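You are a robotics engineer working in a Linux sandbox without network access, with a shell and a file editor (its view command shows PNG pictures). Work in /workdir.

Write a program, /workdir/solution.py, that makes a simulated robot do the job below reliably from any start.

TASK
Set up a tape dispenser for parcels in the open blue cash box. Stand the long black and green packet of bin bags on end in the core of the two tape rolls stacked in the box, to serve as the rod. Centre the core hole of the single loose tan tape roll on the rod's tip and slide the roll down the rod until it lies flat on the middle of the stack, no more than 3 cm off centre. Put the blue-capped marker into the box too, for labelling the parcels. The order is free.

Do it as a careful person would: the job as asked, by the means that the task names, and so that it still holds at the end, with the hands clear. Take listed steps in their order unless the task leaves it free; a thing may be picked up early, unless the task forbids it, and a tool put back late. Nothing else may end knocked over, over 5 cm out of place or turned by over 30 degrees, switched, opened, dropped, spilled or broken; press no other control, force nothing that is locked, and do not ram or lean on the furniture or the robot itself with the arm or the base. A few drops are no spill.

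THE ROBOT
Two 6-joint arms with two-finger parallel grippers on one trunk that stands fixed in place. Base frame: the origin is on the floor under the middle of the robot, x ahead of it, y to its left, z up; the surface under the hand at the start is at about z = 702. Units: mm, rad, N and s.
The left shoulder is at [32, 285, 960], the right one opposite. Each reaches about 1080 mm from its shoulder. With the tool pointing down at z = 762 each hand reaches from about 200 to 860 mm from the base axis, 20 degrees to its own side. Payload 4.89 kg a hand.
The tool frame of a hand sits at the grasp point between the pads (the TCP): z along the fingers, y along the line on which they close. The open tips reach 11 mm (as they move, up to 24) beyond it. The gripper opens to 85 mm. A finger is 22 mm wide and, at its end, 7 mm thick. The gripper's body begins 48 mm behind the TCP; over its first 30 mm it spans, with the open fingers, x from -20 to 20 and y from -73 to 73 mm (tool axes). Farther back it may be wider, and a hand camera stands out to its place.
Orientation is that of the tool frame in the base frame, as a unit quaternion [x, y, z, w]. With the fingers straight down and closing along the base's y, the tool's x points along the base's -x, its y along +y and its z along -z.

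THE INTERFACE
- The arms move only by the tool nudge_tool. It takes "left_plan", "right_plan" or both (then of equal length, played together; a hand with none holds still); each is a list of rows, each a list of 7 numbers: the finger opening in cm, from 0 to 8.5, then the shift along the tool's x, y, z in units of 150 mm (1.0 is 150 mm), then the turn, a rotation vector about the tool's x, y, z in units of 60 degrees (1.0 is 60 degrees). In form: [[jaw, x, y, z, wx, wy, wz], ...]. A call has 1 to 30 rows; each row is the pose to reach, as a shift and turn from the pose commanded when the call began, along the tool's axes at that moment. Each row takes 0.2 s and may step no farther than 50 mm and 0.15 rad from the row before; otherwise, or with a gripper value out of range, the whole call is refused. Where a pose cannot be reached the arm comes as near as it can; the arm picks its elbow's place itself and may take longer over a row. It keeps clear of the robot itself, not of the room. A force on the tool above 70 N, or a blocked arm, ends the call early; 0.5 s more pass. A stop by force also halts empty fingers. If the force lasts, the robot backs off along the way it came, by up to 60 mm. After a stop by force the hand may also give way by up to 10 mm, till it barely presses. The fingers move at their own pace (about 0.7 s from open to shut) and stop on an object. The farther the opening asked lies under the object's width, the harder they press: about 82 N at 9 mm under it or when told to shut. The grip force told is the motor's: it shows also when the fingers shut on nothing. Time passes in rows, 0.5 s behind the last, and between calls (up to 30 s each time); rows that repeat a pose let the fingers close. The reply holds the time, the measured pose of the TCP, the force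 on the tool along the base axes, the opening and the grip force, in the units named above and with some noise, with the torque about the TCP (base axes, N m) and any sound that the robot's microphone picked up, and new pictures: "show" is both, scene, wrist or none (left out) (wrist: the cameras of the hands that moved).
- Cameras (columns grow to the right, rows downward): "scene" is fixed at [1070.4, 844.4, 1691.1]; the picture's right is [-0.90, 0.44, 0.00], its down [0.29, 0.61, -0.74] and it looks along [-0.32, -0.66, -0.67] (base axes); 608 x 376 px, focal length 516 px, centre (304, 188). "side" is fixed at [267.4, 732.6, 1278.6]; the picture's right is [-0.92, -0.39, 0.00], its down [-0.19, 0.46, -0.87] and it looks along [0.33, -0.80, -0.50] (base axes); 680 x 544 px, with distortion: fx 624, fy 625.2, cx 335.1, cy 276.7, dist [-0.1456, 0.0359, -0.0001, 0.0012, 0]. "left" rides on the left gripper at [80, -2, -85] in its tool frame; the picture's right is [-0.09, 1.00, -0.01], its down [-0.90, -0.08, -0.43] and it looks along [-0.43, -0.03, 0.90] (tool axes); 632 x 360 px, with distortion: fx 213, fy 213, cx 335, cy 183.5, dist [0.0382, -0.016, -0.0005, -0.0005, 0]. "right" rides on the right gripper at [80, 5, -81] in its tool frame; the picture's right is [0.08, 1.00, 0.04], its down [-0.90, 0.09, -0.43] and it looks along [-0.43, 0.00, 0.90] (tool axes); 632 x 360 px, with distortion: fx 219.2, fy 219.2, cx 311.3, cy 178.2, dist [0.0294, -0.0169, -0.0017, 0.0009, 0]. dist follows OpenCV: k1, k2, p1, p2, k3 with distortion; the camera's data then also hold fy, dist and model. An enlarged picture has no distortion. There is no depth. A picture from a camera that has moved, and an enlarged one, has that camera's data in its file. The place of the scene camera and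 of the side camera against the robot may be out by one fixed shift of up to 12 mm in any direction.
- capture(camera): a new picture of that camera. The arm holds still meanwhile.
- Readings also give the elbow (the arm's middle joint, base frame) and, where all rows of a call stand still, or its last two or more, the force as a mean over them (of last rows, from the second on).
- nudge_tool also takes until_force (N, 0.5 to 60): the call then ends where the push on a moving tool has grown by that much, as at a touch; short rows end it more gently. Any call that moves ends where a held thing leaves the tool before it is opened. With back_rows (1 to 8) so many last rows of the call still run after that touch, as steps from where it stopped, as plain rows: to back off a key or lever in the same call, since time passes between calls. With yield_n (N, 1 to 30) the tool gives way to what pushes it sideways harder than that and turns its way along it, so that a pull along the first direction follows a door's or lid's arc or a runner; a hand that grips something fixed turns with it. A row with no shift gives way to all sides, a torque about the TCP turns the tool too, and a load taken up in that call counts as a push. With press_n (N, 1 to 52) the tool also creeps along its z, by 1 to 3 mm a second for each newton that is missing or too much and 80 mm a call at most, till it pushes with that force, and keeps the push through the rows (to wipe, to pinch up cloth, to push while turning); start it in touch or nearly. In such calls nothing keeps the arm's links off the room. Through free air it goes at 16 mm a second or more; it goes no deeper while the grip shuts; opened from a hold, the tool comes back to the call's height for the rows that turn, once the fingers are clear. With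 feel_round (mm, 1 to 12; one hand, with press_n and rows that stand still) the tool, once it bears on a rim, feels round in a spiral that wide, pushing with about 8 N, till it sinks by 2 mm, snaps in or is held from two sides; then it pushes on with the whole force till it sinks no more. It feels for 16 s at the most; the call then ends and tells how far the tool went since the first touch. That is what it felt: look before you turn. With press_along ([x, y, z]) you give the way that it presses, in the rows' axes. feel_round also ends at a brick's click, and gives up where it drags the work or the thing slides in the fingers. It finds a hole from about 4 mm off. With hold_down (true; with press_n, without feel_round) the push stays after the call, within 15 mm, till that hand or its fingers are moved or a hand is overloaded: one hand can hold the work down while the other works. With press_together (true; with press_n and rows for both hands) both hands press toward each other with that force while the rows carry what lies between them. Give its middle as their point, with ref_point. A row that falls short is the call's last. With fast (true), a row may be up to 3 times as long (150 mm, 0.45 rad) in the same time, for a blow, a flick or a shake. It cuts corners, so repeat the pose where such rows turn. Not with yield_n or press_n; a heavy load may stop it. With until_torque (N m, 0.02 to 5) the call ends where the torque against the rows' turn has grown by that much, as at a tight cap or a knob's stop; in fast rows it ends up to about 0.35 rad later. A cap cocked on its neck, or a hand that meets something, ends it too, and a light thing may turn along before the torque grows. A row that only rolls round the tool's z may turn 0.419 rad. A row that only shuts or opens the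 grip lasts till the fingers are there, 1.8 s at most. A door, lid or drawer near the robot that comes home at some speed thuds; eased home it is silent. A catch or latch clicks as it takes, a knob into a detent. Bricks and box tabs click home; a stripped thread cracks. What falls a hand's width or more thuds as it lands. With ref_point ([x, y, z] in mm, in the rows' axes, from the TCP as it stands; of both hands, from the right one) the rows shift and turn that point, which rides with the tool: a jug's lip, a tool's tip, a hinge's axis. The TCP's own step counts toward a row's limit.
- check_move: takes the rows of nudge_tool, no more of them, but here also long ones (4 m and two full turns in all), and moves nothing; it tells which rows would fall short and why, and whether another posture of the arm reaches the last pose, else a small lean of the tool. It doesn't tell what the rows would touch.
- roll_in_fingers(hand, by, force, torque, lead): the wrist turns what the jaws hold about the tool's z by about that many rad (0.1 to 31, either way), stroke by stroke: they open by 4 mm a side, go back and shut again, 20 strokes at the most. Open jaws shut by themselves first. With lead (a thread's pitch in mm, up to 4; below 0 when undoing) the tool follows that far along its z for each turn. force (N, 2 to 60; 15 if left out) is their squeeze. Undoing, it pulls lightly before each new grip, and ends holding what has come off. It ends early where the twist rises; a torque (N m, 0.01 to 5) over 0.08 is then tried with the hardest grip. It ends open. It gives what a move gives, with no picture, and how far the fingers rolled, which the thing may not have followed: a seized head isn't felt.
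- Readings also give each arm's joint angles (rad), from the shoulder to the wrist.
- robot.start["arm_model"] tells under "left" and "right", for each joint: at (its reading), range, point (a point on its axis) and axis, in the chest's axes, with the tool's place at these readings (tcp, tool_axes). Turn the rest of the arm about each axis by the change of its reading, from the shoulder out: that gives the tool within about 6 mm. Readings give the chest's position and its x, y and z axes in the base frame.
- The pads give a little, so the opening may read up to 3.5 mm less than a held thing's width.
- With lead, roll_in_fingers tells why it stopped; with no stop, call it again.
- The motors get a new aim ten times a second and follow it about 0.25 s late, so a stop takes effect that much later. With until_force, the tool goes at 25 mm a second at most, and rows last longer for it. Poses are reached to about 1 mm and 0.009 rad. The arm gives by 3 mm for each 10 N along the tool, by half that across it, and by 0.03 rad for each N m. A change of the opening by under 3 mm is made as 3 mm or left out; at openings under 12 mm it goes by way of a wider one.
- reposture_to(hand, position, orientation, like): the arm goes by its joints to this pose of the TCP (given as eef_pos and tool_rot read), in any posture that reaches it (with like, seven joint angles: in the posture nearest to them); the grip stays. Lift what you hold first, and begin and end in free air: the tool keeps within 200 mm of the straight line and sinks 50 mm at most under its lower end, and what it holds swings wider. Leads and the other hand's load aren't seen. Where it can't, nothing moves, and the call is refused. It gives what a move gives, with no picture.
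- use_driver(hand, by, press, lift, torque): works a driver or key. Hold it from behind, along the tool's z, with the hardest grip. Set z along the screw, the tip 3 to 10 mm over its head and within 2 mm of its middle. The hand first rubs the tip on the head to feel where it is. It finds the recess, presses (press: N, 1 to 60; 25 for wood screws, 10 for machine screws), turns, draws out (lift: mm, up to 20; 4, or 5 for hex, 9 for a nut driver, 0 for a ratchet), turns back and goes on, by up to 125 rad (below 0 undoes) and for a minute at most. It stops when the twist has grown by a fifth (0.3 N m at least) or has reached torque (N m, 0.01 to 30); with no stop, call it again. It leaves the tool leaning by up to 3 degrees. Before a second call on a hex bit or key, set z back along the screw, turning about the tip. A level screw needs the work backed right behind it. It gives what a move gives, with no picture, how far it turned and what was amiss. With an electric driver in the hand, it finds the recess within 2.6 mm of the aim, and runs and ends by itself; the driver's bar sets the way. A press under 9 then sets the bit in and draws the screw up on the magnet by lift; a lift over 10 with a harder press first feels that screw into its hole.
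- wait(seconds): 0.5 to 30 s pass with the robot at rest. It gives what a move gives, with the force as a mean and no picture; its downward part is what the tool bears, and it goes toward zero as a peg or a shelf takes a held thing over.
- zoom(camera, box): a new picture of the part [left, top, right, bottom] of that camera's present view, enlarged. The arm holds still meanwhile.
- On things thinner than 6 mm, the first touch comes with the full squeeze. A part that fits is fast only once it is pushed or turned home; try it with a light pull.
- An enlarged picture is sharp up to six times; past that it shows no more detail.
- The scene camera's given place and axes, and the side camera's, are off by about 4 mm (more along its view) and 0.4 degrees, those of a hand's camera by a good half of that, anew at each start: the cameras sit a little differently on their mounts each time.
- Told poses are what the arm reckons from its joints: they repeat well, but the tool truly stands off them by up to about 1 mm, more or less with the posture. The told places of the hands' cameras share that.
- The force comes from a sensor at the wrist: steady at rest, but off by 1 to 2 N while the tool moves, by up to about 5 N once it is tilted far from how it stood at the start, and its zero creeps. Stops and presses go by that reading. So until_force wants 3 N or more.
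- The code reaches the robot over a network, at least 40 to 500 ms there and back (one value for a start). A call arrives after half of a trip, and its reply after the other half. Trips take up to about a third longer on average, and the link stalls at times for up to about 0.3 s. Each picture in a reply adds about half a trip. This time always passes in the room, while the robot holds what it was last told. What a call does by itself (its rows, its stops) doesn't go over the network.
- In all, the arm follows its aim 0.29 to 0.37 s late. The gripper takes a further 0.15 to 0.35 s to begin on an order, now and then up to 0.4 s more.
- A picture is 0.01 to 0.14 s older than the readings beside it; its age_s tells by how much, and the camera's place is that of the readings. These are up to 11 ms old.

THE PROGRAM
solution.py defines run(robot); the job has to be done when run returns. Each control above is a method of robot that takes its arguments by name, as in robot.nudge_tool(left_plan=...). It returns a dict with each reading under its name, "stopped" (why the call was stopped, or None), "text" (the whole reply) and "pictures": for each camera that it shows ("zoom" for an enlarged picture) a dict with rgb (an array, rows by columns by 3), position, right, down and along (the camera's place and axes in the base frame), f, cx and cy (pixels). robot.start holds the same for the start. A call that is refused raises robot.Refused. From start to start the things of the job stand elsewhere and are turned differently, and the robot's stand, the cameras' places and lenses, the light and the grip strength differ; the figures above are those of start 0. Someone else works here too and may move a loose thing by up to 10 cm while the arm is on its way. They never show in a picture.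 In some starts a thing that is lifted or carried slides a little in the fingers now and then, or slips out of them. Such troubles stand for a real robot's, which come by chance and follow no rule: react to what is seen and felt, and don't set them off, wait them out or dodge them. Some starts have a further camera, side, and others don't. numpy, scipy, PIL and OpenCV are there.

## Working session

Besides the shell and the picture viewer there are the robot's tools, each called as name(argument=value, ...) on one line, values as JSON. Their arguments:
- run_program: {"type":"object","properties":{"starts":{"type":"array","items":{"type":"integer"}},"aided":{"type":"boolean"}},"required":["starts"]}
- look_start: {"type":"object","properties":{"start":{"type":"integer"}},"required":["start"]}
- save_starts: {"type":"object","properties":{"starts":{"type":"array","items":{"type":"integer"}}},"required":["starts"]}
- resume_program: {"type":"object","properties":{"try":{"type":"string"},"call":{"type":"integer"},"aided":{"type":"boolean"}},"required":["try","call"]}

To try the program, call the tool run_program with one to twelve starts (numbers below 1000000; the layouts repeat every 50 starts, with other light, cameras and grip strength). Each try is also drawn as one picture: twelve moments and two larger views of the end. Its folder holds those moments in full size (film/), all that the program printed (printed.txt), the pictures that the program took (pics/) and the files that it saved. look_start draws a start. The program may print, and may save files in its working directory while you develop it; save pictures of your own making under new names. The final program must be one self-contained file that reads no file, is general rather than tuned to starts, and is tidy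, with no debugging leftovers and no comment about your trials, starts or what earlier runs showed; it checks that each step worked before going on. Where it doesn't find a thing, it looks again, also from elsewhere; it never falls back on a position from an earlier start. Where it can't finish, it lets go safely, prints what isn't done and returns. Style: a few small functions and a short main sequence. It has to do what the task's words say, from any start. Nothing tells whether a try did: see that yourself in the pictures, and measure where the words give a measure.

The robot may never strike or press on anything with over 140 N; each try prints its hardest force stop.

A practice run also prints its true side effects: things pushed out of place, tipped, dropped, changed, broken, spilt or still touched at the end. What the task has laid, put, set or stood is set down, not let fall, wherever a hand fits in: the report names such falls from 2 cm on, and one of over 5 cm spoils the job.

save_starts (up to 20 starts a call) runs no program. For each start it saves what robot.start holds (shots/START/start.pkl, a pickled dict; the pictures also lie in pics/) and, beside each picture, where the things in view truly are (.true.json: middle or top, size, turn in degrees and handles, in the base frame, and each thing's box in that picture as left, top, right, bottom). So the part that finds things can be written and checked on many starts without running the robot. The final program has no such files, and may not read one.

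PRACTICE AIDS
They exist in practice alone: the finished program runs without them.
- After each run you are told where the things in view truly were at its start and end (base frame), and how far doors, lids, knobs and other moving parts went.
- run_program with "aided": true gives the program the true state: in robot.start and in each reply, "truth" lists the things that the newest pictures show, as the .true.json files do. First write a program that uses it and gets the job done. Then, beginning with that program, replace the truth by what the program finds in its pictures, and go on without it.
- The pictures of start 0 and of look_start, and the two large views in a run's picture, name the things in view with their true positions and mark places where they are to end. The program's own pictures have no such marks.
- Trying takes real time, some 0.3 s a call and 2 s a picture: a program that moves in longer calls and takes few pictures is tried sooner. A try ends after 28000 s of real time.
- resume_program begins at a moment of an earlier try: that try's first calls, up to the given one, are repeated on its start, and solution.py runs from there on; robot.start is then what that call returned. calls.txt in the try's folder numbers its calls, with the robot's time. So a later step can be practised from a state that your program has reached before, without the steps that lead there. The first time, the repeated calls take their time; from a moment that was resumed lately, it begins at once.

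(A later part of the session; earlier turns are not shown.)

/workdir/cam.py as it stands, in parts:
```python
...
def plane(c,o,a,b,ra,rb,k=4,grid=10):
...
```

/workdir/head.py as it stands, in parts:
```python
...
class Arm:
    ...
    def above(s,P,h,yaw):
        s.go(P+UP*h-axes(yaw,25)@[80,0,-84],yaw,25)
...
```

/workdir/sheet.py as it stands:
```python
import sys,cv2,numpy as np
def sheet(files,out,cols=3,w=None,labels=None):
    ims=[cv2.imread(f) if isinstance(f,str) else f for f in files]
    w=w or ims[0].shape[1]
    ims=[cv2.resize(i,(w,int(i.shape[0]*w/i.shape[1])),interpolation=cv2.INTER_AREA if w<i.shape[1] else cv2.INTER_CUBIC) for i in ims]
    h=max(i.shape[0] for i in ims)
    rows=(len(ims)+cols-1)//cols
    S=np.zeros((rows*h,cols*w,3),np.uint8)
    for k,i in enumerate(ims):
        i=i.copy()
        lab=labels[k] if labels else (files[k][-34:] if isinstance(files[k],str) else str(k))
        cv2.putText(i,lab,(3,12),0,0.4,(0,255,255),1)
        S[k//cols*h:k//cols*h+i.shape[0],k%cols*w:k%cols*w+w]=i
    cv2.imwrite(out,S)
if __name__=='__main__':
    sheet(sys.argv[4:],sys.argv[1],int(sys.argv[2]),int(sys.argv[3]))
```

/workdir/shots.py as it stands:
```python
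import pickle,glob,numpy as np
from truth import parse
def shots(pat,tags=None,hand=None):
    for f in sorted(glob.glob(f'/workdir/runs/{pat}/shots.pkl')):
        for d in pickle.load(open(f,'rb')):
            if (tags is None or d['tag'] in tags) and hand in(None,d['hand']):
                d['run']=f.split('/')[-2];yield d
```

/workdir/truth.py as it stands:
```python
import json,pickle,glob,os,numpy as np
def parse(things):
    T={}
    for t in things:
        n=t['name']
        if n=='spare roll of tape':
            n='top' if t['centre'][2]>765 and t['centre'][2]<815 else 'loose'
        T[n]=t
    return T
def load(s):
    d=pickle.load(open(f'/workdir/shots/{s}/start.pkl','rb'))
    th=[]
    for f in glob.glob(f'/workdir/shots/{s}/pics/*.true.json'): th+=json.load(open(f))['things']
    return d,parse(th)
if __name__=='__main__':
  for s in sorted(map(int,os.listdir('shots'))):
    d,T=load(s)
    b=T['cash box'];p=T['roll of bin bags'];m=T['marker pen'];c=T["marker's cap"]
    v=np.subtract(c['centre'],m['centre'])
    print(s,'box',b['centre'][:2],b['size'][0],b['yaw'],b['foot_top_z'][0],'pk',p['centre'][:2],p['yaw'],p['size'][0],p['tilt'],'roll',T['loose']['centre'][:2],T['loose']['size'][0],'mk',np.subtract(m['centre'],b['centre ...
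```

```bash
cd /workdir
cat > p1_base.py <<'E'
"""Sets up a tape dispenser in the cash box.

The left hand lays the marker in the box and then serves as a camera. The right hand stands the
packet of bin bags in the stacked rolls and slides the loose roll down over it.
Lengths are in mm, angles in degrees, forces in N.
"""
from collections import namedtuple

import cv2
import numpy as np
from scipy import ndimage
from scipy.spatial.distance import cdist
from scipy.spatial.transform import Rotation

AHEAD, LEFT, UP = np.eye(3)
TABLE_GUESS = 702      # the surface lies about here; sight and touch then fix it
CRUISE = 285           # height over the table at which a hand clears the open lid
ROLL_HEIGHT = 58
TAPE_RADIUS = 39.5     # where the tan tape meets the dark core
WALL_RADIUS = 42.5     # from a roll's axis to the middle of its pinched wall
BOX_FLOOR, BOX_RIM = 3, 54
STACK_HEIGHT = BOX_FLOOR + 2 * ROLL_HEIGHT
PACKET_WIDTH, PACKET_LENGTH = 50, 183
CAP_WIDTH, CAP_LENGTH, MARKER_LENGTH = 13.5, 43, 138

Pose = namedtuple("Pose", "position yaw pitch roll", defaults=(0, 0, 0))
Bar = namedtuple("Bar", "centre along length width", defaults=(AHEAD, 0, 0))


class Setback(Exception):
    """A step did not work out and has to be started afresh."""


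def heading(yaw):
    return np.array([np.cos(np.radians(yaw)), np.sin(np.radians(yaw)), 0])


def bearing(vector):
    return np.degrees(np.arctan2(vector[1], vector[0]))


def at_height(point, z):
    return np.array([point[0], point[1], z])


def apart(a, b):
    """Distance seen from above."""
    return np.linalg.norm((a - b)[..., :2], axis=-1)


def tool_axes(yaw, pitch=0, roll=0):
    """Fingers down, pitched towards the hand's camera, rolled sideways, then turned by yaw."""
    return Rotation.from_euler("ZXY", [yaw, roll, pitch], degrees=True).as_matrix() * [-1, 1, -1]

E
cat > p2_vision.py <<'E'

# ---------------------------------------------------------------- seeing

def colours(picture, points):
    """Red, green and blue at a grid of points, in units of the scene's grey; 0 out of view."""
    rgb = picture["rgb"].astype(np.float32)
    few = rgb[::4, ::4].reshape(-1, 3)
    greys = few[(few.min(1) > 45) & (few.max(1) < 1.5 * few.min(1))]
    rgb /= np.median(greys, axis=0) if len(greys) else 128
    rays = points - picture["position"]
    depth = np.maximum(rays @ picture["along"], 1)
    x, y = rays @ picture["right"] / depth, rays @ picture["down"] / depth
    k1, k2, p1, p2, k3 = picture.get("dist", np.zeros(5))
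    r2 = np.minimum(x * x + y * y, 3)
    gain = 1 + r2 * (k1 + r2 * (k2 + r2 * k3))
    x, y = (x * gain + 2 * p1 * x * y + p2 * (r2 + 2 * x * x),
            y * gain + 2 * p2 * x * y + p1 * (r2 + 2 * y * y))
    columns = picture["cx"] + picture["f"] * x - 0.5
    rows = picture["cy"] + picture.get("fy", picture["f"]) * y - 0.5
    return cv2.split(cv2.remap(rgb, np.float32(columns), np.float32(rows), cv2.INTER_LINEAR))


def grid(centre, half_a, half_b=None, a=AHEAD, b=LEFT, step=1):
    """Points of a rectangle in the plane of a and b, one row for each step along a."""
    half_b = half_a if half_b is None else half_b
    i, j = np.mgrid[-half_a:half_a + 0.5:step, -half_b:half_b + 0.5:step]
    return centre + i[..., None] * a + j[..., None] * b


def is_green(r, g, b):
    return g > 1.25 * np.maximum(r, b) + 0.06


def is_blue(r, g, b):
    return (b > 1.5 * r + 0.1) & (b > 1.1 * g)


def is_tan(r, g, b):
    return (np.minimum(r, g) > 1.15 * b + 0.05) & (r < 1.7 * g)


def is_red(r, g, b):
    return (r > 1.6 * g + 0.1) & (g < 1.3 * b + 0.03)


def patches(mask, points):
    """The smallest rectangle round each connected patch of the mask, largest patch first."""
    outlines, _ = cv2.findContours(np.uint8(mask), cv2.RETR_EXTERNAL, cv2.CHAIN_APPROX_SIMPLE)
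    steps = np.array([points[0, 1], points[1, 0]]) - points[0, 0]
    for outline in sorted(outlines, key=cv2.contourArea, reverse=True):
        if cv2.contourArea(outline) < 100:
            return
        corners = points[0, 0] + cv2.boxPoints(cv2.minAreaRect(outline)) @ steps
        short, long = sorted(np.diff(corners[:3], axis=0), key=np.linalg.norm)
        length = np.linalg.norm(long)
        yield Bar(corners.mean(0), long / length, length + 1, np.linalg.norm(short) + 1)


def fit_ring(picture, centre):
    """Middle and radius of the circle where core and tape meet, and the share of it in view."""
    spokes = np.array([heading(angle) for angle in range(0, 360, 5)])
    radii = np.arange(-6, 6, 0.25) + TAPE_RADIUS
    r, g, b = colours(picture, centre + spokes[:, None] * radii[:, None])
    rise = ndimage.gaussian_filter1d(r + g, 3, axis=1, order=1, mode="nearest")
    edge, clear = radii[rise.argmax(1)], rise.max(1) > 0.015
    design, good = np.c_[spokes[:, :2], np.ones(len(spokes))], clear
    for tolerance in (4, 2, 1, 1):
        fit = np.linalg.lstsq(design[good], edge[good], rcond=None)[0]
        good = clear & (abs(design @ fit - edge) < tolerance)
    return centre + at_height(fit, 0), fit[2], good.mean()


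def find_ring(picture, near, reach):
    """The top face of a flat roll at the height of `near`; its width is that of the core."""
    points = grid(near, reach + 50)
    r, g, b = colours(picture, points)
    slope = np.array(np.gradient(cv2.GaussianBlur(np.log(r + g + 0.3), (0, 0), 1.5)))
    slope /= np.hypot(*slope) + 0.02
    offsets = np.mgrid[-48:49, -48:49]
    radius = np.hypot(*offsets)
    edge, face = abs(radius - TAPE_RADIUS) < 1.5, abs(radius - TAPE_RADIUS - 5) < 2
    score = sum(cv2.filter2D(s, -1, edge * o / TAPE_RADIUS) for s, o in zip(slope, offsets))
    score *= cv2.filter2D(np.float32(is_tan(r, g, b)), -1, face / face.sum()) > 0.4
    if score.max() < 0.4 * edge.sum():
        return None
    centre, radius, share = fit_ring(picture, points.reshape(-1, 3)[score.argmax()])
    if share < 0.5 or abs(radius - TAPE_RADIUS) > 3:
        return None
    return Bar(centre, width=2 * radius)


def find_box(picture, stack):
    """The rim of the box round the stack, as far back as the stack stands."""
    points = grid(stack + UP * (BOX_RIM - STACK_HEIGHT) - AHEAD * 60, 90, 180)
    body = is_blue(*colours(picture, points)) | (apart(points, stack) < 70)
    body = ndimage.binary_opening(ndimage.binary_fill_holes(body), np.ones((21, 21)))
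    for rim in patches(body, points):
        if 200 < rim.length < 280:
            return rim._replace(along=rim.along * np.sign(rim.along[1]))
    return None


def find_packet(picture, near, reach, plane=(AHEAD, LEFT)):
    """The packet in the given plane: its green stripe, widened towards its black side."""
    points = grid(near, reach + 100, None, *plane)
    green = is_green(*colours(picture, points))
    for stripe in patches(ndimage.binary_closing(green, iterations=2), points):
        if 90 < stripe.length < 220 and stripe.width < 80:
            across = np.cross(np.cross(*plane), stripe.along)
            spare = max(PACKET_WIDTH - stripe.width, 0) / 2

            def brightness(side):
                middle = stripe.centre + side * across * PACKET_WIDTH / 2
                r, _, b = colours(picture, grid(middle, 50, spare, stripe.along, across))
                return np.percentile(np.maximum(r, b), 25, axis=0).mean()

            return stripe._replace(centre=stripe.centre + min(1, -1, key=brightness) * spare * across)
    return None


def find_marker(picture, near, reach):
    """The marker lying at the height of `near`, pointing from its cap to its tail."""
    points = grid(near, reach + 80)
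    blue = ndimage.binary_opening(is_blue(*colours(picture, points)), iterations=2)
    for cap in patches(blue, points):
        if not (30 < cap.length < 75 and 8 < cap.width < 24):
            continue

        def barrel(yaw):
            """How much a line from the cap stands out against the table on both its sides."""
            strip = grid(cap.centre + heading(yaw) * 60, 35, 12, heading(yaw), heading(yaw + 90), 2)
            blues = colours(picture, strip)[2]
            return np.mean(blues[:, 5:8].mean(1) - np.maximum(blues[:, 1], blues[:, -2]))

        yaw = max(bearing(cap.along) + np.r_[-12:13, 168:193], key=barrel)
        if barrel(yaw) > 0.04:
            centre = cap.centre + heading(yaw) * (MARKER_LENGTH - cap.length) / 2
            return Bar(centre, heading(yaw), MARKER_LENGTH, cap.width)
    return None


def find_tip(picture, stack):
    """The top of the packet standing in the stack, seen from above."""
    points = grid(stack + UP * 50, 60)
    green = ndimage.binary_opening(is_green(*colours(picture, points)))
    if green.sum() < 400:
        return None
    centre, radius = cv2.minEnclosingCircle(np.float32(points[green][:, :2]))
    return at_height(centre, stack[2] + PACKET_LENGTH - 2 * ROLL_HEIGHT) if radius < 40 else None

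E
cat p1_base.py p2_vision.py > core.py
cat > ev0.py <<'E'
from core import *
from truth import load
import time
np.set_printoptions(precision=1,suppress=True)
def e(b,c): return 'NONE' if b is None else str(np.round((b.centre-c)[:2]).astype(int))
for s in range(40):
    d,T=load(s);P=d['pictures'];tb=T['cash box']['foot_top_z'][0]
    st=np.array(T['top']['centre'])+UP*29;lo=np.array(T['loose']['centre'])+UP*29
    t0=time.time()
    a=find_ring(P['left'],np.array([650,200,tb+119]),300)
    b=find_ring(P['right'],np.array([650,-350,tb+58]),300)
    pk=T['roll of bin bags'];c=find_packet(P['right'],np.array([650,-250,tb+25]),300)
    cap=np.array(T["marker's cap"]['centre']);u=heading(bearing(T['marker pen']['centre']-cap));mc=cap+u*(69-T["marker's cap"]['size'][2]/2)
    m=find_marker(P['left'],np.array([650,250,tb+7]),300)
    bx=find_box(P['left'],st)
    print(s,'st',e(a,st),a and round(a.width,1),'lo',e(b,lo),b and round(b.width,1),'pk',e(c,pk['centre']),c and (round(c.length-pk['size'][0]),round((bearing(c.along)-pk['yaw']+90)%180-90)),'mk',e(m,mc),m and round((bearing(m.along)-bearing(u)+180)%360-180),'box',bx and (round(bx.length-T['cash box']['size'][0]),round(bearing(bx.along)-180-T['cash box']['yaw'],1).item()))
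print(time.time()-t0)
E
python3 ev0.py
```

```text
0 st [-2 -1] 78.0 lo [ 0 -1] 77.3 pk [1 2] (2, 0) mk [-1 -1] 3 box (5, 4.0)
1 st [0 1] 78.5 lo [-1  0] 78.3 pk NONE None mk [3 1] 2 box (-2, 2.2)
2 st [ 1 -3] 78.4 lo [-1  0] 79.4 pk [ -1 -26] (0, 0) mk [ 2 -2] 1 box (2, 2.0)
3 st [-1 -3] 79.8 lo [5 2] 78.0 pk [-12  -6] (-12, -1) mk [ 2 -2] 3 box (2, 0.7)
4 st [ 1 -4] 79.0 lo [ 3 -1] 78.3 pk [-20 -14] (0, -1) mk [ 2 -1] 2 box (12, -5.0)
5 st [ 2 -2] 79.4 lo [-1  3] 79.6 pk [-4  5] (-1, -1) mk [ 3 -1] 2 box (9, 7.0)
6 st [ 0 -1] 77.4 lo [1 1] 77.0 pk [-2  0] (4, 0) mk [2 0] 2 box (4, 1.0)
7 st [ 1 -6] 79.8 lo [1 3] 77.2 pk [-5  4] (-7, 3) mk [ 1 -3] 1 box (18, 0.0)
8 st [0 1] 77.3 lo [ 0 -1] 79.1 pk [2 0] (1, 0) mk [ 5 -1] 4 box (3, 5.0)
9 st [ 1 -1] 77.8 lo [1 2] 77.7 pk [  2 -24] (-4, 2) mk [ 3 -2] 2 box (4, -4.0)
10 st [-4  1] 77.0 lo [ 1 -1] 77.4 pk [-19   1] (2, 0) mk [-1  1] 2 box (2, 6.0)
11 st [ 1 -4] 80.3 lo [-2  6] 78.5 pk [ -7 -18] (-10, 0) mk [ 1 -2] 1 box (1, 0.7)
12 st [ 3 -4] 78.9 lo [ 2 -1] 79.7 pk [6 1] (1, 0) mk [ 6 -2] 3 box (-2, -1.0)
13 st [ 0 -2] 78.2 lo [-1  3] 77.3 pk [-4  2] (-5, 1) mk [ 1 -1] 2 box (3, -2.0)
14 st [1 1] 78.5 lo [0 2] 78.1 pk [-3  1] (0, -1) mk [0 4] 1 box (6, 6.0)
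15 st [0 1] 80.0 lo [-2  7] 76.6 pk [-6  6] (-49, 0) mk [0 5] 2 box (7, 5.0)
16 st [-5 -4] 79.4 lo [1 0] 79.1 pk [ 1 15] (-26, 4) mk [-3 -4] 1 box (13, 3.0)
17 st [-3 -2] 78.1 lo [-1  3] 78.7 pk [-1  2] (2, 0) mk [ 0 -1] 3 box (10, 7.0)
18 st [-1 -4] 78.4 lo [ 1 -2] 79.9 pk [1 8] (-4, 1) mk [-1 -3] 2 box (-1, 0.5)
19 st [-4 -1] 77.3 lo [-1  2] 78.6 pk [-11 -17] (-1, 2) mk [-2 -1] 2 box (-2, -0.5)
20 st [-2  0] 75.2 lo [1 2] 79.0 pk [20 47] (-24, -9) mk [ 3 -3] 4 box (5, 7.0)
21 st [-3  1] 77.9 lo [1 0] 77.5 pk [-16  -4] (-28, -4) mk [-2  3] 2 box (2, -0.2)
22 st [5 0] 79.9 lo [ 5 -2] 77.7 pk [-36   7] (-49, 0) mk [5 3] 1 box (2, -3.0)
23 st [ 3 -1] 77.1 lo [0 3] 78.6 pk [ -2 -24] (-2, 0) mk [ 6 -3] 2 box (4, 6.0)
24 st [-2 -1] 78.6 lo [3 2] 77.1 pk [3 4] (-3, -1) mk [ 2 -1] 2 box (1, 2.0)
25 st [-2  3] 77.2 lo [-1  0] 76.5 pk [ 0 -1] (0, 0) mk [-1  1] 1 box (4, 1.0)
26 st [-3  0] 78.0 lo [ 4 -2] 78.6 pk NONE None mk [-1  0] 2 box (2, 0.3)
27 st [1 2] 77.7 lo [3 0] 78.7 pk [-11  15] (-81, 3) mk [4 4] 3 box (2, -6.0)
28 st [-1  0] 78.9 lo [1 0] 76.5 pk [ -6 -16] (-18, 0) mk [-1  1] 2 box (8, -5.0)
29 st [ 3 -1] 78.6 lo [ 5 -1] 78.3 pk [1 0] (3, -1) mk [ 1 -1] 2 box (-1, 0.0)
30 st [-3  0] 78.2 lo [-1  4] 79.2 pk [-1  0] (0, 1) mk [1 0] 4 box (7, 6.0)
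31 st NONE None lo NONE None pk [1 2] (0, -1) mk [1 2] 2 box (6, -1.0)
32 st [-5 -1] 78.8 lo [-2  3] 79.1 pk [-2  2] (-1, 0) mk [-3 -2] 1 box (4, 0.0)
33 st NONE None lo [-2 -1] 77.7 pk [ 27 -17] (1, 1) mk [1 0] 3 box (9, -6.0)
34 st [-2  0] 76.5 lo [0 7] 76.7 pk [ 19 -23] (-2, 0) mk [3 1] 4 box (3, 4.0)
35 st [ 0 -2] 77.4 lo [0 2] 78.4 pk [-2  2] (0, 0) mk [ 5 -8] 3 box (-8, 0.0)
36 st [-3  2] 77.9 lo [6 0] 79.2 pk [  7 -32] (4, 1) mk [-1 -1] 0 box (16, -1.6)
37 st [0 0] 77.8 lo [0 5] 78.1 pk [ 1 -2] (-11, -1) mk [ 2 -1] 2 box (-4, -1.0)
38 st NONE None lo [0 1] 78.1 pk [  0 -28] (1, 0) mk [ 3 -2] 3 box (-2, 0.1)
39 st [-2 -3] 78.1 lo [-3  0] 79.0 pk [-4 -2] (-3, -1) mk [ 0 -2] 0 box (15, -3.0)
0.46126770973205566
```

```bash
cd /workdir && cat > viz.py <<'E'
from core import *
from sheet import sheet
def tile(pic,c,half,masks=(),bars=(),plane=(AHEAD,LEFT),size=None):
    pts=grid(np.array(c,float),half,None,*plane);rgb=colours(pic,pts)
    im=np.uint8(np.clip(np.dstack(rgb[::-1])*0.55,0,1)**0.8*255).copy()
    k=(size or im.shape[0])/im.shape[0]
    im=cv2.resize(im,None,fx=k,fy=k)
    for m in masks:
        cs,_=cv2.findContours(cv2.resize(np.uint8(m(*rgb)),im.shape[:2],interpolation=cv2.INTER_NEAREST),cv2.RETR_LIST,cv2.CHAIN_APPROX_NONE);cv2.drawContours(im,cs,-1,(255,0,255),1)
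    for b in bars:
        if b is None:continue
        f=lambda P:np.int32(np.stack([(P-pts[0,0])@plane[1],(P-pts[0,0])@plane[0]],-1)*k+k/2)
        if b.length==0: cv2.circle(im,tuple(f(b.centre).tolist()),int(b.width/2*k),(0,0,255),1);continue
        ac=np.cross(np.cross(*plane),b.along);w=50 if b.length!=MARKER_LENGTH else 14
        cv2.polylines(im,[f(np.array([b.centre+i*b.along*b.length/2+j*ac*w/2 for i,j in[(1,1),(1,-1),(-1,-1),(-1,1)]]))],True,(0,0,255),1)
    return im
E
python3 - <<'E'
from viz import *
from truth import load
ims=[];lab=[]
for s in (1,2,4,9,10,15,20,22,23,26,33,34,36,38):
    d,T=load(s);P=d['pictures']['right'];c=np.array(T['roll of bin bags']['centre'])
    ims.append(tile(P,c,120,[is_green],[find_packet(P,c,100)]));lab.append(str(s))
for s,h,k in((31,'left','top'),(31,'right','loose'),(33,'left','top'),(38,'left','top')):
    d,T=load(s);ims.append(tile(d['pictures'][h],T[k]['centre']+UP*29,120,[is_tan]));lab.append(str(s))
sheet(ims,'my/a.png',6,labels=lab)
E
```

```text
(no output)
```

View /workdir/my/a.png

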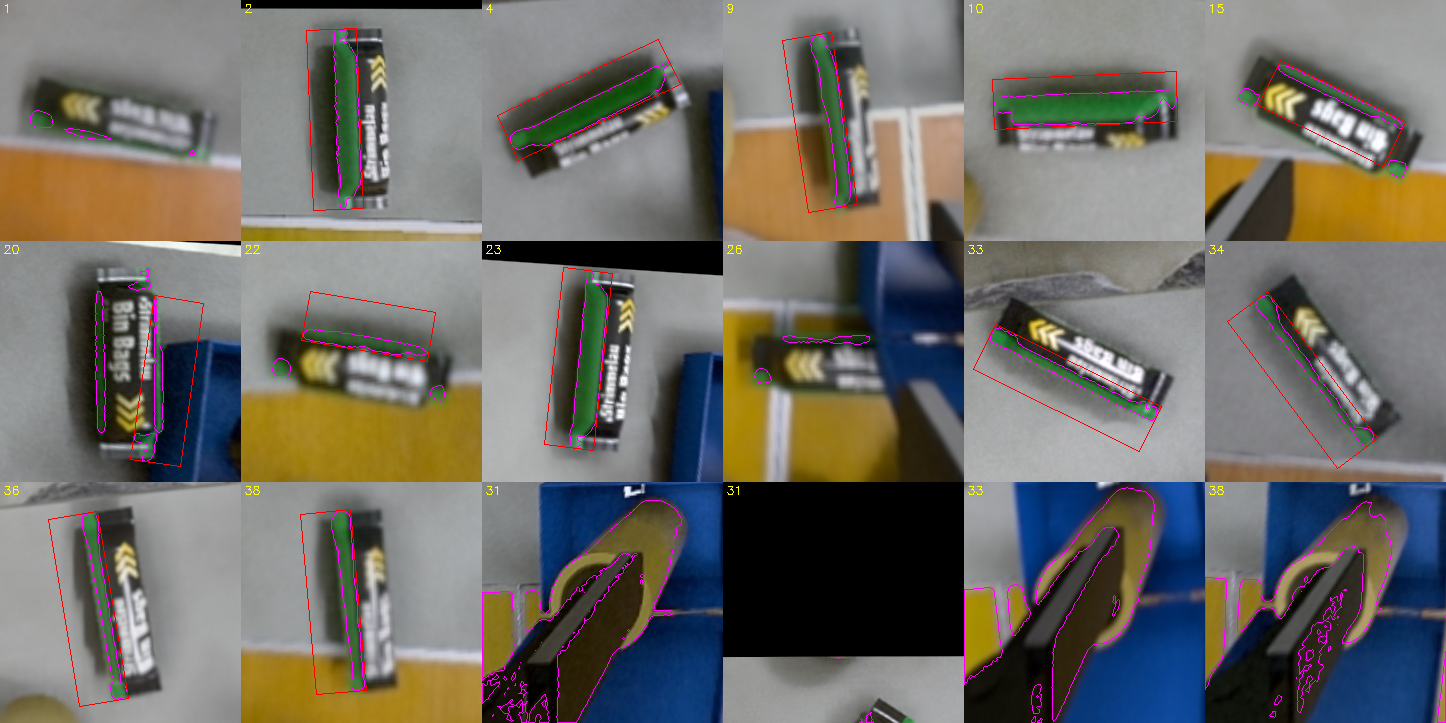

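```bash
cd /workdir && python3 - <<'E'
s=open('p2_vision.py').read()
a=s.index('def patches(');b=s.index('def fit_ring(')
s=s[:a]+'''def patches(mask, smallest):
    """The connected patches of a mask as lists of (row, column), largest first."""
    labels, _ = ndimage.label(mask)
    sizes = np.bincount(labels.ravel())[1:]
    return [np.argwhere(labels == k + 1) for k in np.argsort(-sizes)[:40] if sizes[k] >= smallest]


def enclose(cells, points):
    """The smallest rectangle round some cells of a grid."""
    steps = np.array([points[1, 0], points[0, 1]]) - points[0, 0]
    corners = points[0, 0] + cv2.boxPoints(cv2.minAreaRect(np.float32(cells))) @ steps
    short, long = sorted(np.diff(corners[:3], axis=0), key=np.linalg.norm)
    length = np.linalg.norm(long)
    return Bar(corners.mean(0), long / length, length + 1, np.linalg.norm(short) + 1)


'''+s[b:]
a=s.index('def find_box(');b=s.index('def find_tip(')
s=s[:a]+'''def find_box(picture, stack):
    """The rim of the box round the stack, pointing from its front wall to its lid."""
    points = grid(stack + UP * (BOX_RIM - STACK_HEIGHT) - AHEAD * 60, 90, 180)
    body = is_blue(*colours(picture, points)) | (apart(points, stack) < 70)
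    body = ndimage.binary_opening(ndimage.binary_fill_holes(body), iterations=10)
    inside = points[tuple(patches(body, 1)[0].T)]
    middle = inside.mean(0)

    def walls(yaw):
        """How far the front, left and right walls lie from the middle."""
        ways = np.array([heading(yaw + turn) for turn in (180, 90, -90)])
        return np.percentile((inside - middle) @ ways.T, 99.7, axis=0) + 1

    yaw = min(np.arange(-25, 25, 0.5), key=lambda yaw: walls(yaw).sum())
    front, left, right = walls(yaw)
    width, depth = left + right, 0.66 * (left + right)
    centre = middle + heading(yaw) * (depth / 2 - front) + heading(yaw + 90) * (left - right) / 2
    plausible = 210 < width < 275 and apart(centre, stack) < 35
    return Bar(centre, heading(yaw), depth, width) if plausible else None


def find_packet(picture, near, reach, plane=(AHEAD, LEFT)):
    """The packet in the given plane: its green stripe, widened towards its lettered side."""
    points = grid(near, reach + 100, None, *plane)
    green = patches(ndimage.binary_opening(is_green(*colours(picture, points))), 50)
    if not green or len(green[0]) < 150:
        return None
    parts = [part for part in green if cdist(part[::20], green[0][::20]).min() < 60]
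    stripe = enclose(np.vstack(parts), points)
    across = np.cross(np.cross(*plane), stripe.along)
    spare = max(PACKET_WIDTH - stripe.width, 0) / 2

    def lettering(side):
        middle = stripe.centre + side * across * PACKET_WIDTH / 2
        reds = colours(picture, grid(middle, 70, spare, stripe.along, across, 2))[0]
        return np.abs(np.diff(np.log(reds + 0.2), axis=0)).mean()

    return stripe._replace(centre=stripe.centre + max(1, -1, key=lettering) * spare * across)


def find_marker(picture, near, reach):
    """The marker lying at the height of `near`, pointing from its cap to its tail."""
    points = grid(near, reach + 80)
    for cells in patches(ndimage.binary_opening(is_blue(*colours(picture, points)), iterations=2), 250):
        cap = enclose(cells, points)
        if not (30 < cap.length < 75 and 8 < cap.width < 24):
            continue

        def barrel(yaw):
            """How well a white line with blue rings runs this way from the cap."""
            strip = grid(cap.centre + heading(yaw) * 62, 30, 12, heading(yaw), heading(yaw + 90))
            r, _, b = colours(picture, strip)
            profile = (2 * b - r).mean(0)
            return profile[7:18].mean() - profile[[0, 1, -2, -1]].mean()

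        yaw = max(bearing(cap.along) + np.r_[-10:11, 170:191], key=barrel)
        if barrel(yaw) > 0.1:
            centre = cap.centre + heading(yaw) * (MARKER_LENGTH - cap.length) / 2
            return Bar(centre, heading(yaw), MARKER_LENGTH, cap.width)
    return None


'''+s[b:]
open('p2_vision.py','w').write(s)
E
cat p1_base.py p2_vision.py > core.py
cat > ev1.py <<'E'
from core import *
from shots import shots
from truth import parse
import sys,collections
def e(b,c): return 'NONE' if b is None else '%.0f,%.0f'%tuple((b.centre-c)[:2])
run=None
for d in shots(sys.argv[1]):
    if d['run']!=run: run=d['run'];print('\n',run,end=': ');T={}
    T.update(parse(d['truth']));P=d['pic'];tag=d['tag'];tb=T['cash box']['foot_top_z'][0]
    st=at_height(T['roll of packing tape']['centre'],tb+119)
    if tag=='box':
        bx=find_box(P,st);B=T['cash box'];print('ring',e(find_ring(P,st,60),st),'box',e(bx,B['centre']),bx and '%.0f %.1f'%(bx.width-B['size'][0],bearing(bx.along)-90-B['yaw']),end=' | ')
    if tag=='watch':print('watch',e(find_ring(P,st,60),st),end=' | ')
    if 'marker' in tag:
        cap=np.array(T["marker's cap"]['centre']);u=heading(bearing(T['marker pen']['centre']-cap));mc=cap+u*(69-T["marker's cap"]['size'][2]/2)
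        m=find_marker(P,mc,120);print(tag[:5],e(m,mc),m and round((bearing(m.along)-bearing(u)+180)%360-180),end=' | ')
    if 'packet' in tag or (tag=='survey' and d['hand']=='right'):
        pk=T['roll of bin bags'];c=find_packet(P,np.array(pk['centre']),120);print(tag[:5],e(c,pk['centre']),c and '%.0f %.0f'%(c.length-pk['size'][0],(bearing(c.along)-pk['yaw']+90)%180-90),end=' | ')
    if tag=='overstack':
        pk=T['roll of bin bags'];c=find_packet(P,d['p']-UP*55,40,(heading(30),UP));print('held',c and ((c.centre-pk['centre']).round(),round(c.length-pk['size'][0]),round(np.degrees(np.arctan(c.along@heading(30)/c.along[2])),1).item(),pk['tilt']),end=' | ')
    if 'roll' in tag:
        c=T['loose']['centre']+UP*29;r=find_ring(P,c,120);print(tag[:5],e(r,c),r and round(r.width),end=' | ')
    if tag=='rod' and d['hand']=='right':
        t=find_tip(P,st);print('tip',None if t is None else (t-st)[:2].round(),(T['roll of bin bags']['centre']-st)[:2],end=' | ')
    if tag=='final' and d['hand']=='right':
        print('final',e(find_ring(P,st+UP*58,50),st),e(find_ring(P,st,50),st),end='')
E
python3 ev1.py '006*'
```

```text
 006_start0: surve 4,1 -0 -0 | ring 0,-2 box -3,-3 -1 -1.0 | marke -2,-0 1 | prema -2,0 2 | atmar -4,2 2 | ring -0,-2 box -5,-3 -2 -1.0 | watch -3,1 | packe 2,0 -0 -0 | prepa 3,0 -0 0 | packe 4,-1 -1 0 | prepa 4,-1 -2 0 | atpac 7,-2 -12 -1 | held (array([-135.,  193.,   66.]), -133, 0.0, 90) | tip [2. 9.] [7. 4.] | roll 1,0 79 | prero 1,-2 80 | atrol 1,-2 81 | final 6,1 NONE
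 006_start1: surve 1,2 1 1 | ring 1,-0 box -2,-1 -6 -0.5 | marke 2,-1 1 | prema 1,0 1 | atmar -0,2 2 | ring 1,-0 box -1,-1 -7 -0.5 | watch 2,-1 | packe -2,0 3 0 | prepa -2,0 3 0 | atpac -2,-1 4 0 | held (array([-134.,  195.,   69.]), -134, 0.0, 90) | tip [12.  8.] [7. 4.] | roll 0,3 78 | prero 4,2 81 | atrol 6,1 85 | final 4,5 NONE
 006_start2: surve -0,-1 -1 -1 | ring 1,-1 box -2,-2 -1 0.0 | marke -1,-0 0 | prema -0,2 1 | atmar 0,2 2 | ring 1,-1 box -2,-2 -1 0.0 | watch -1,0 | packe 0,-2 0 -0 | prepa 0,-2 0 -0 | atpac 8,-5 -17 2 | held (array([-136.,  192.,   72.]), -129, -3.8, 94) | tip [-12. -12.] [-5. -5.] | roll -0,-1 80 | prero -2,-0 81 | atrol -1,-1 82 | final -2,-4 NONE
 006_start3: surve 6,-0 -4 -1 | ring -2,-2 box -4,-2 -2 0.0 | marke -1,3 0 | prema -1,4 1 | atmar 5,-11 2 | ring -1,-2 box -4,-3 -2 0.0 | watch -3,3 | packe 5,-5 -3 -1 | prepa 4,-4 -5 -1 | atpac 4,-3 -5 -0 | held None | tip None [  45. -310.] | roll 4,2 79 | prero 5,-1 80 | atrol 4,-2 80 | final NONE 4,2
 006_start4: surve 1,-6 1 -1 | ring 1,-2 box -2,-3 -0 -0.5 | marke 1,-0 2 | prema 0,1 3 | atmar -1,2 3 | ring 1,-2 box -2,-3 -1 0.0 | watch -1,-1 | packe 1,-2 0 -0 | prepa 1,-1 -1 -0 | atpac 1,-1 -2 -1 | held None | tip None [ -53. -244.] | roll 1,-0 79 | prero 1,1 80 | atrol 1,1 80 | final NONE 1,-0
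 006_start5: surve -1,5 -1 -1 | ring 1,-1 box -2,-2 -2 -0.5 | marke 0,-0 1 | prema -0,1 2 | atmar -2,3 1 | ring 1,-1 box -2,-2 -2 -0.5 | watch -1,-3 | packe -5,-2 1 -1 | prepa -4,-2 2 -0 | packe -5,-2 1 -1 | prepa -4,-1 2 -0 | atpac -5,-2 4 -0 | held (array([-131.,  196.,   63.]), -135, 0.0, 90) | tip [10. 12.] [5. 4.] | roll -0,5 80 | prero 4,3 82 | atrol 5,2 84 | final 3,6 NONE
```

```bash
cd /workdir && ls && cat p1_base.py
```

```text
cam.py
core.py
ev0.py
ev1.py
head.py
job1.py
job2.py
mkopt.py
mkopt2.py
my
p1_base.py
p2_vision.py
pics
runs
sheet.py
shots
shots.py
solution.py
start0
summ.py
truth.py
viz.py
"""Sets up a tape dispenser in the cash box.

The left hand lays the marker in the box and then serves as a camera. The right hand stands the
packet of bin bags in the stacked rolls and slides the loose roll down over it.
Lengths are in mm, angles in degrees, forces in N.
"""
from collections import namedtuple

import cv2
import numpy as np
from scipy import ndimage
from scipy.spatial.distance import cdist
from scipy.spatial.transform import Rotation

AHEAD, LEFT, UP = np.eye(3)
TABLE_GUESS = 702      # the surface lies about here; sight and touch then fix it
CRUISE = 285           # height over the table at which a hand clears the open lid
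ROLL_HEIGHT = 58
TAPE_RADIUS = 39.5     # where the tan tape meets the dark core
WALL_RADIUS = 42.5     # from a roll's axis to the middle of its pinched wall
BOX_FLOOR, BOX_RIM = 3, 54
STACK_HEIGHT = BOX_FLOOR + 2 * ROLL_HEIGHT
PACKET_WIDTH, PACKET_LENGTH = 50, 183
CAP_WIDTH, CAP_LENGTH, MARKER_LENGTH = 13.5, 43, 138

Pose = namedtuple("Pose", "position yaw pitch roll", defaults=(0, 0, 0))
Bar = namedtuple("Bar", "centre along length width", defaults=(AHEAD, 0, 0))


class Setback(Exception):
    """A step did not work out and has to be started afresh."""


def heading(yaw):
    return np.array([np.cos(np.radians(yaw)), np.sin(np.radians(yaw)), 0])


def bearing(vector):
    return np.degrees(np.arctan2(vector[1], vector[0]))


def at_height(point, z):
    return np.array([point[0], point[1], z])


def apart(a, b):
    """Distance seen from above."""
    return np.linalg.norm((a - b)[..., :2], axis=-1)


def tool_axes(yaw, pitch=0, roll=0):
    """Fingers down, pitched towards the hand's camera, rolled sideways, then turned by yaw."""
    return Rotation.from_euler("ZXY", [yaw, roll, pitch], degrees=True).as_matrix() * [-1, 1, -1]
```

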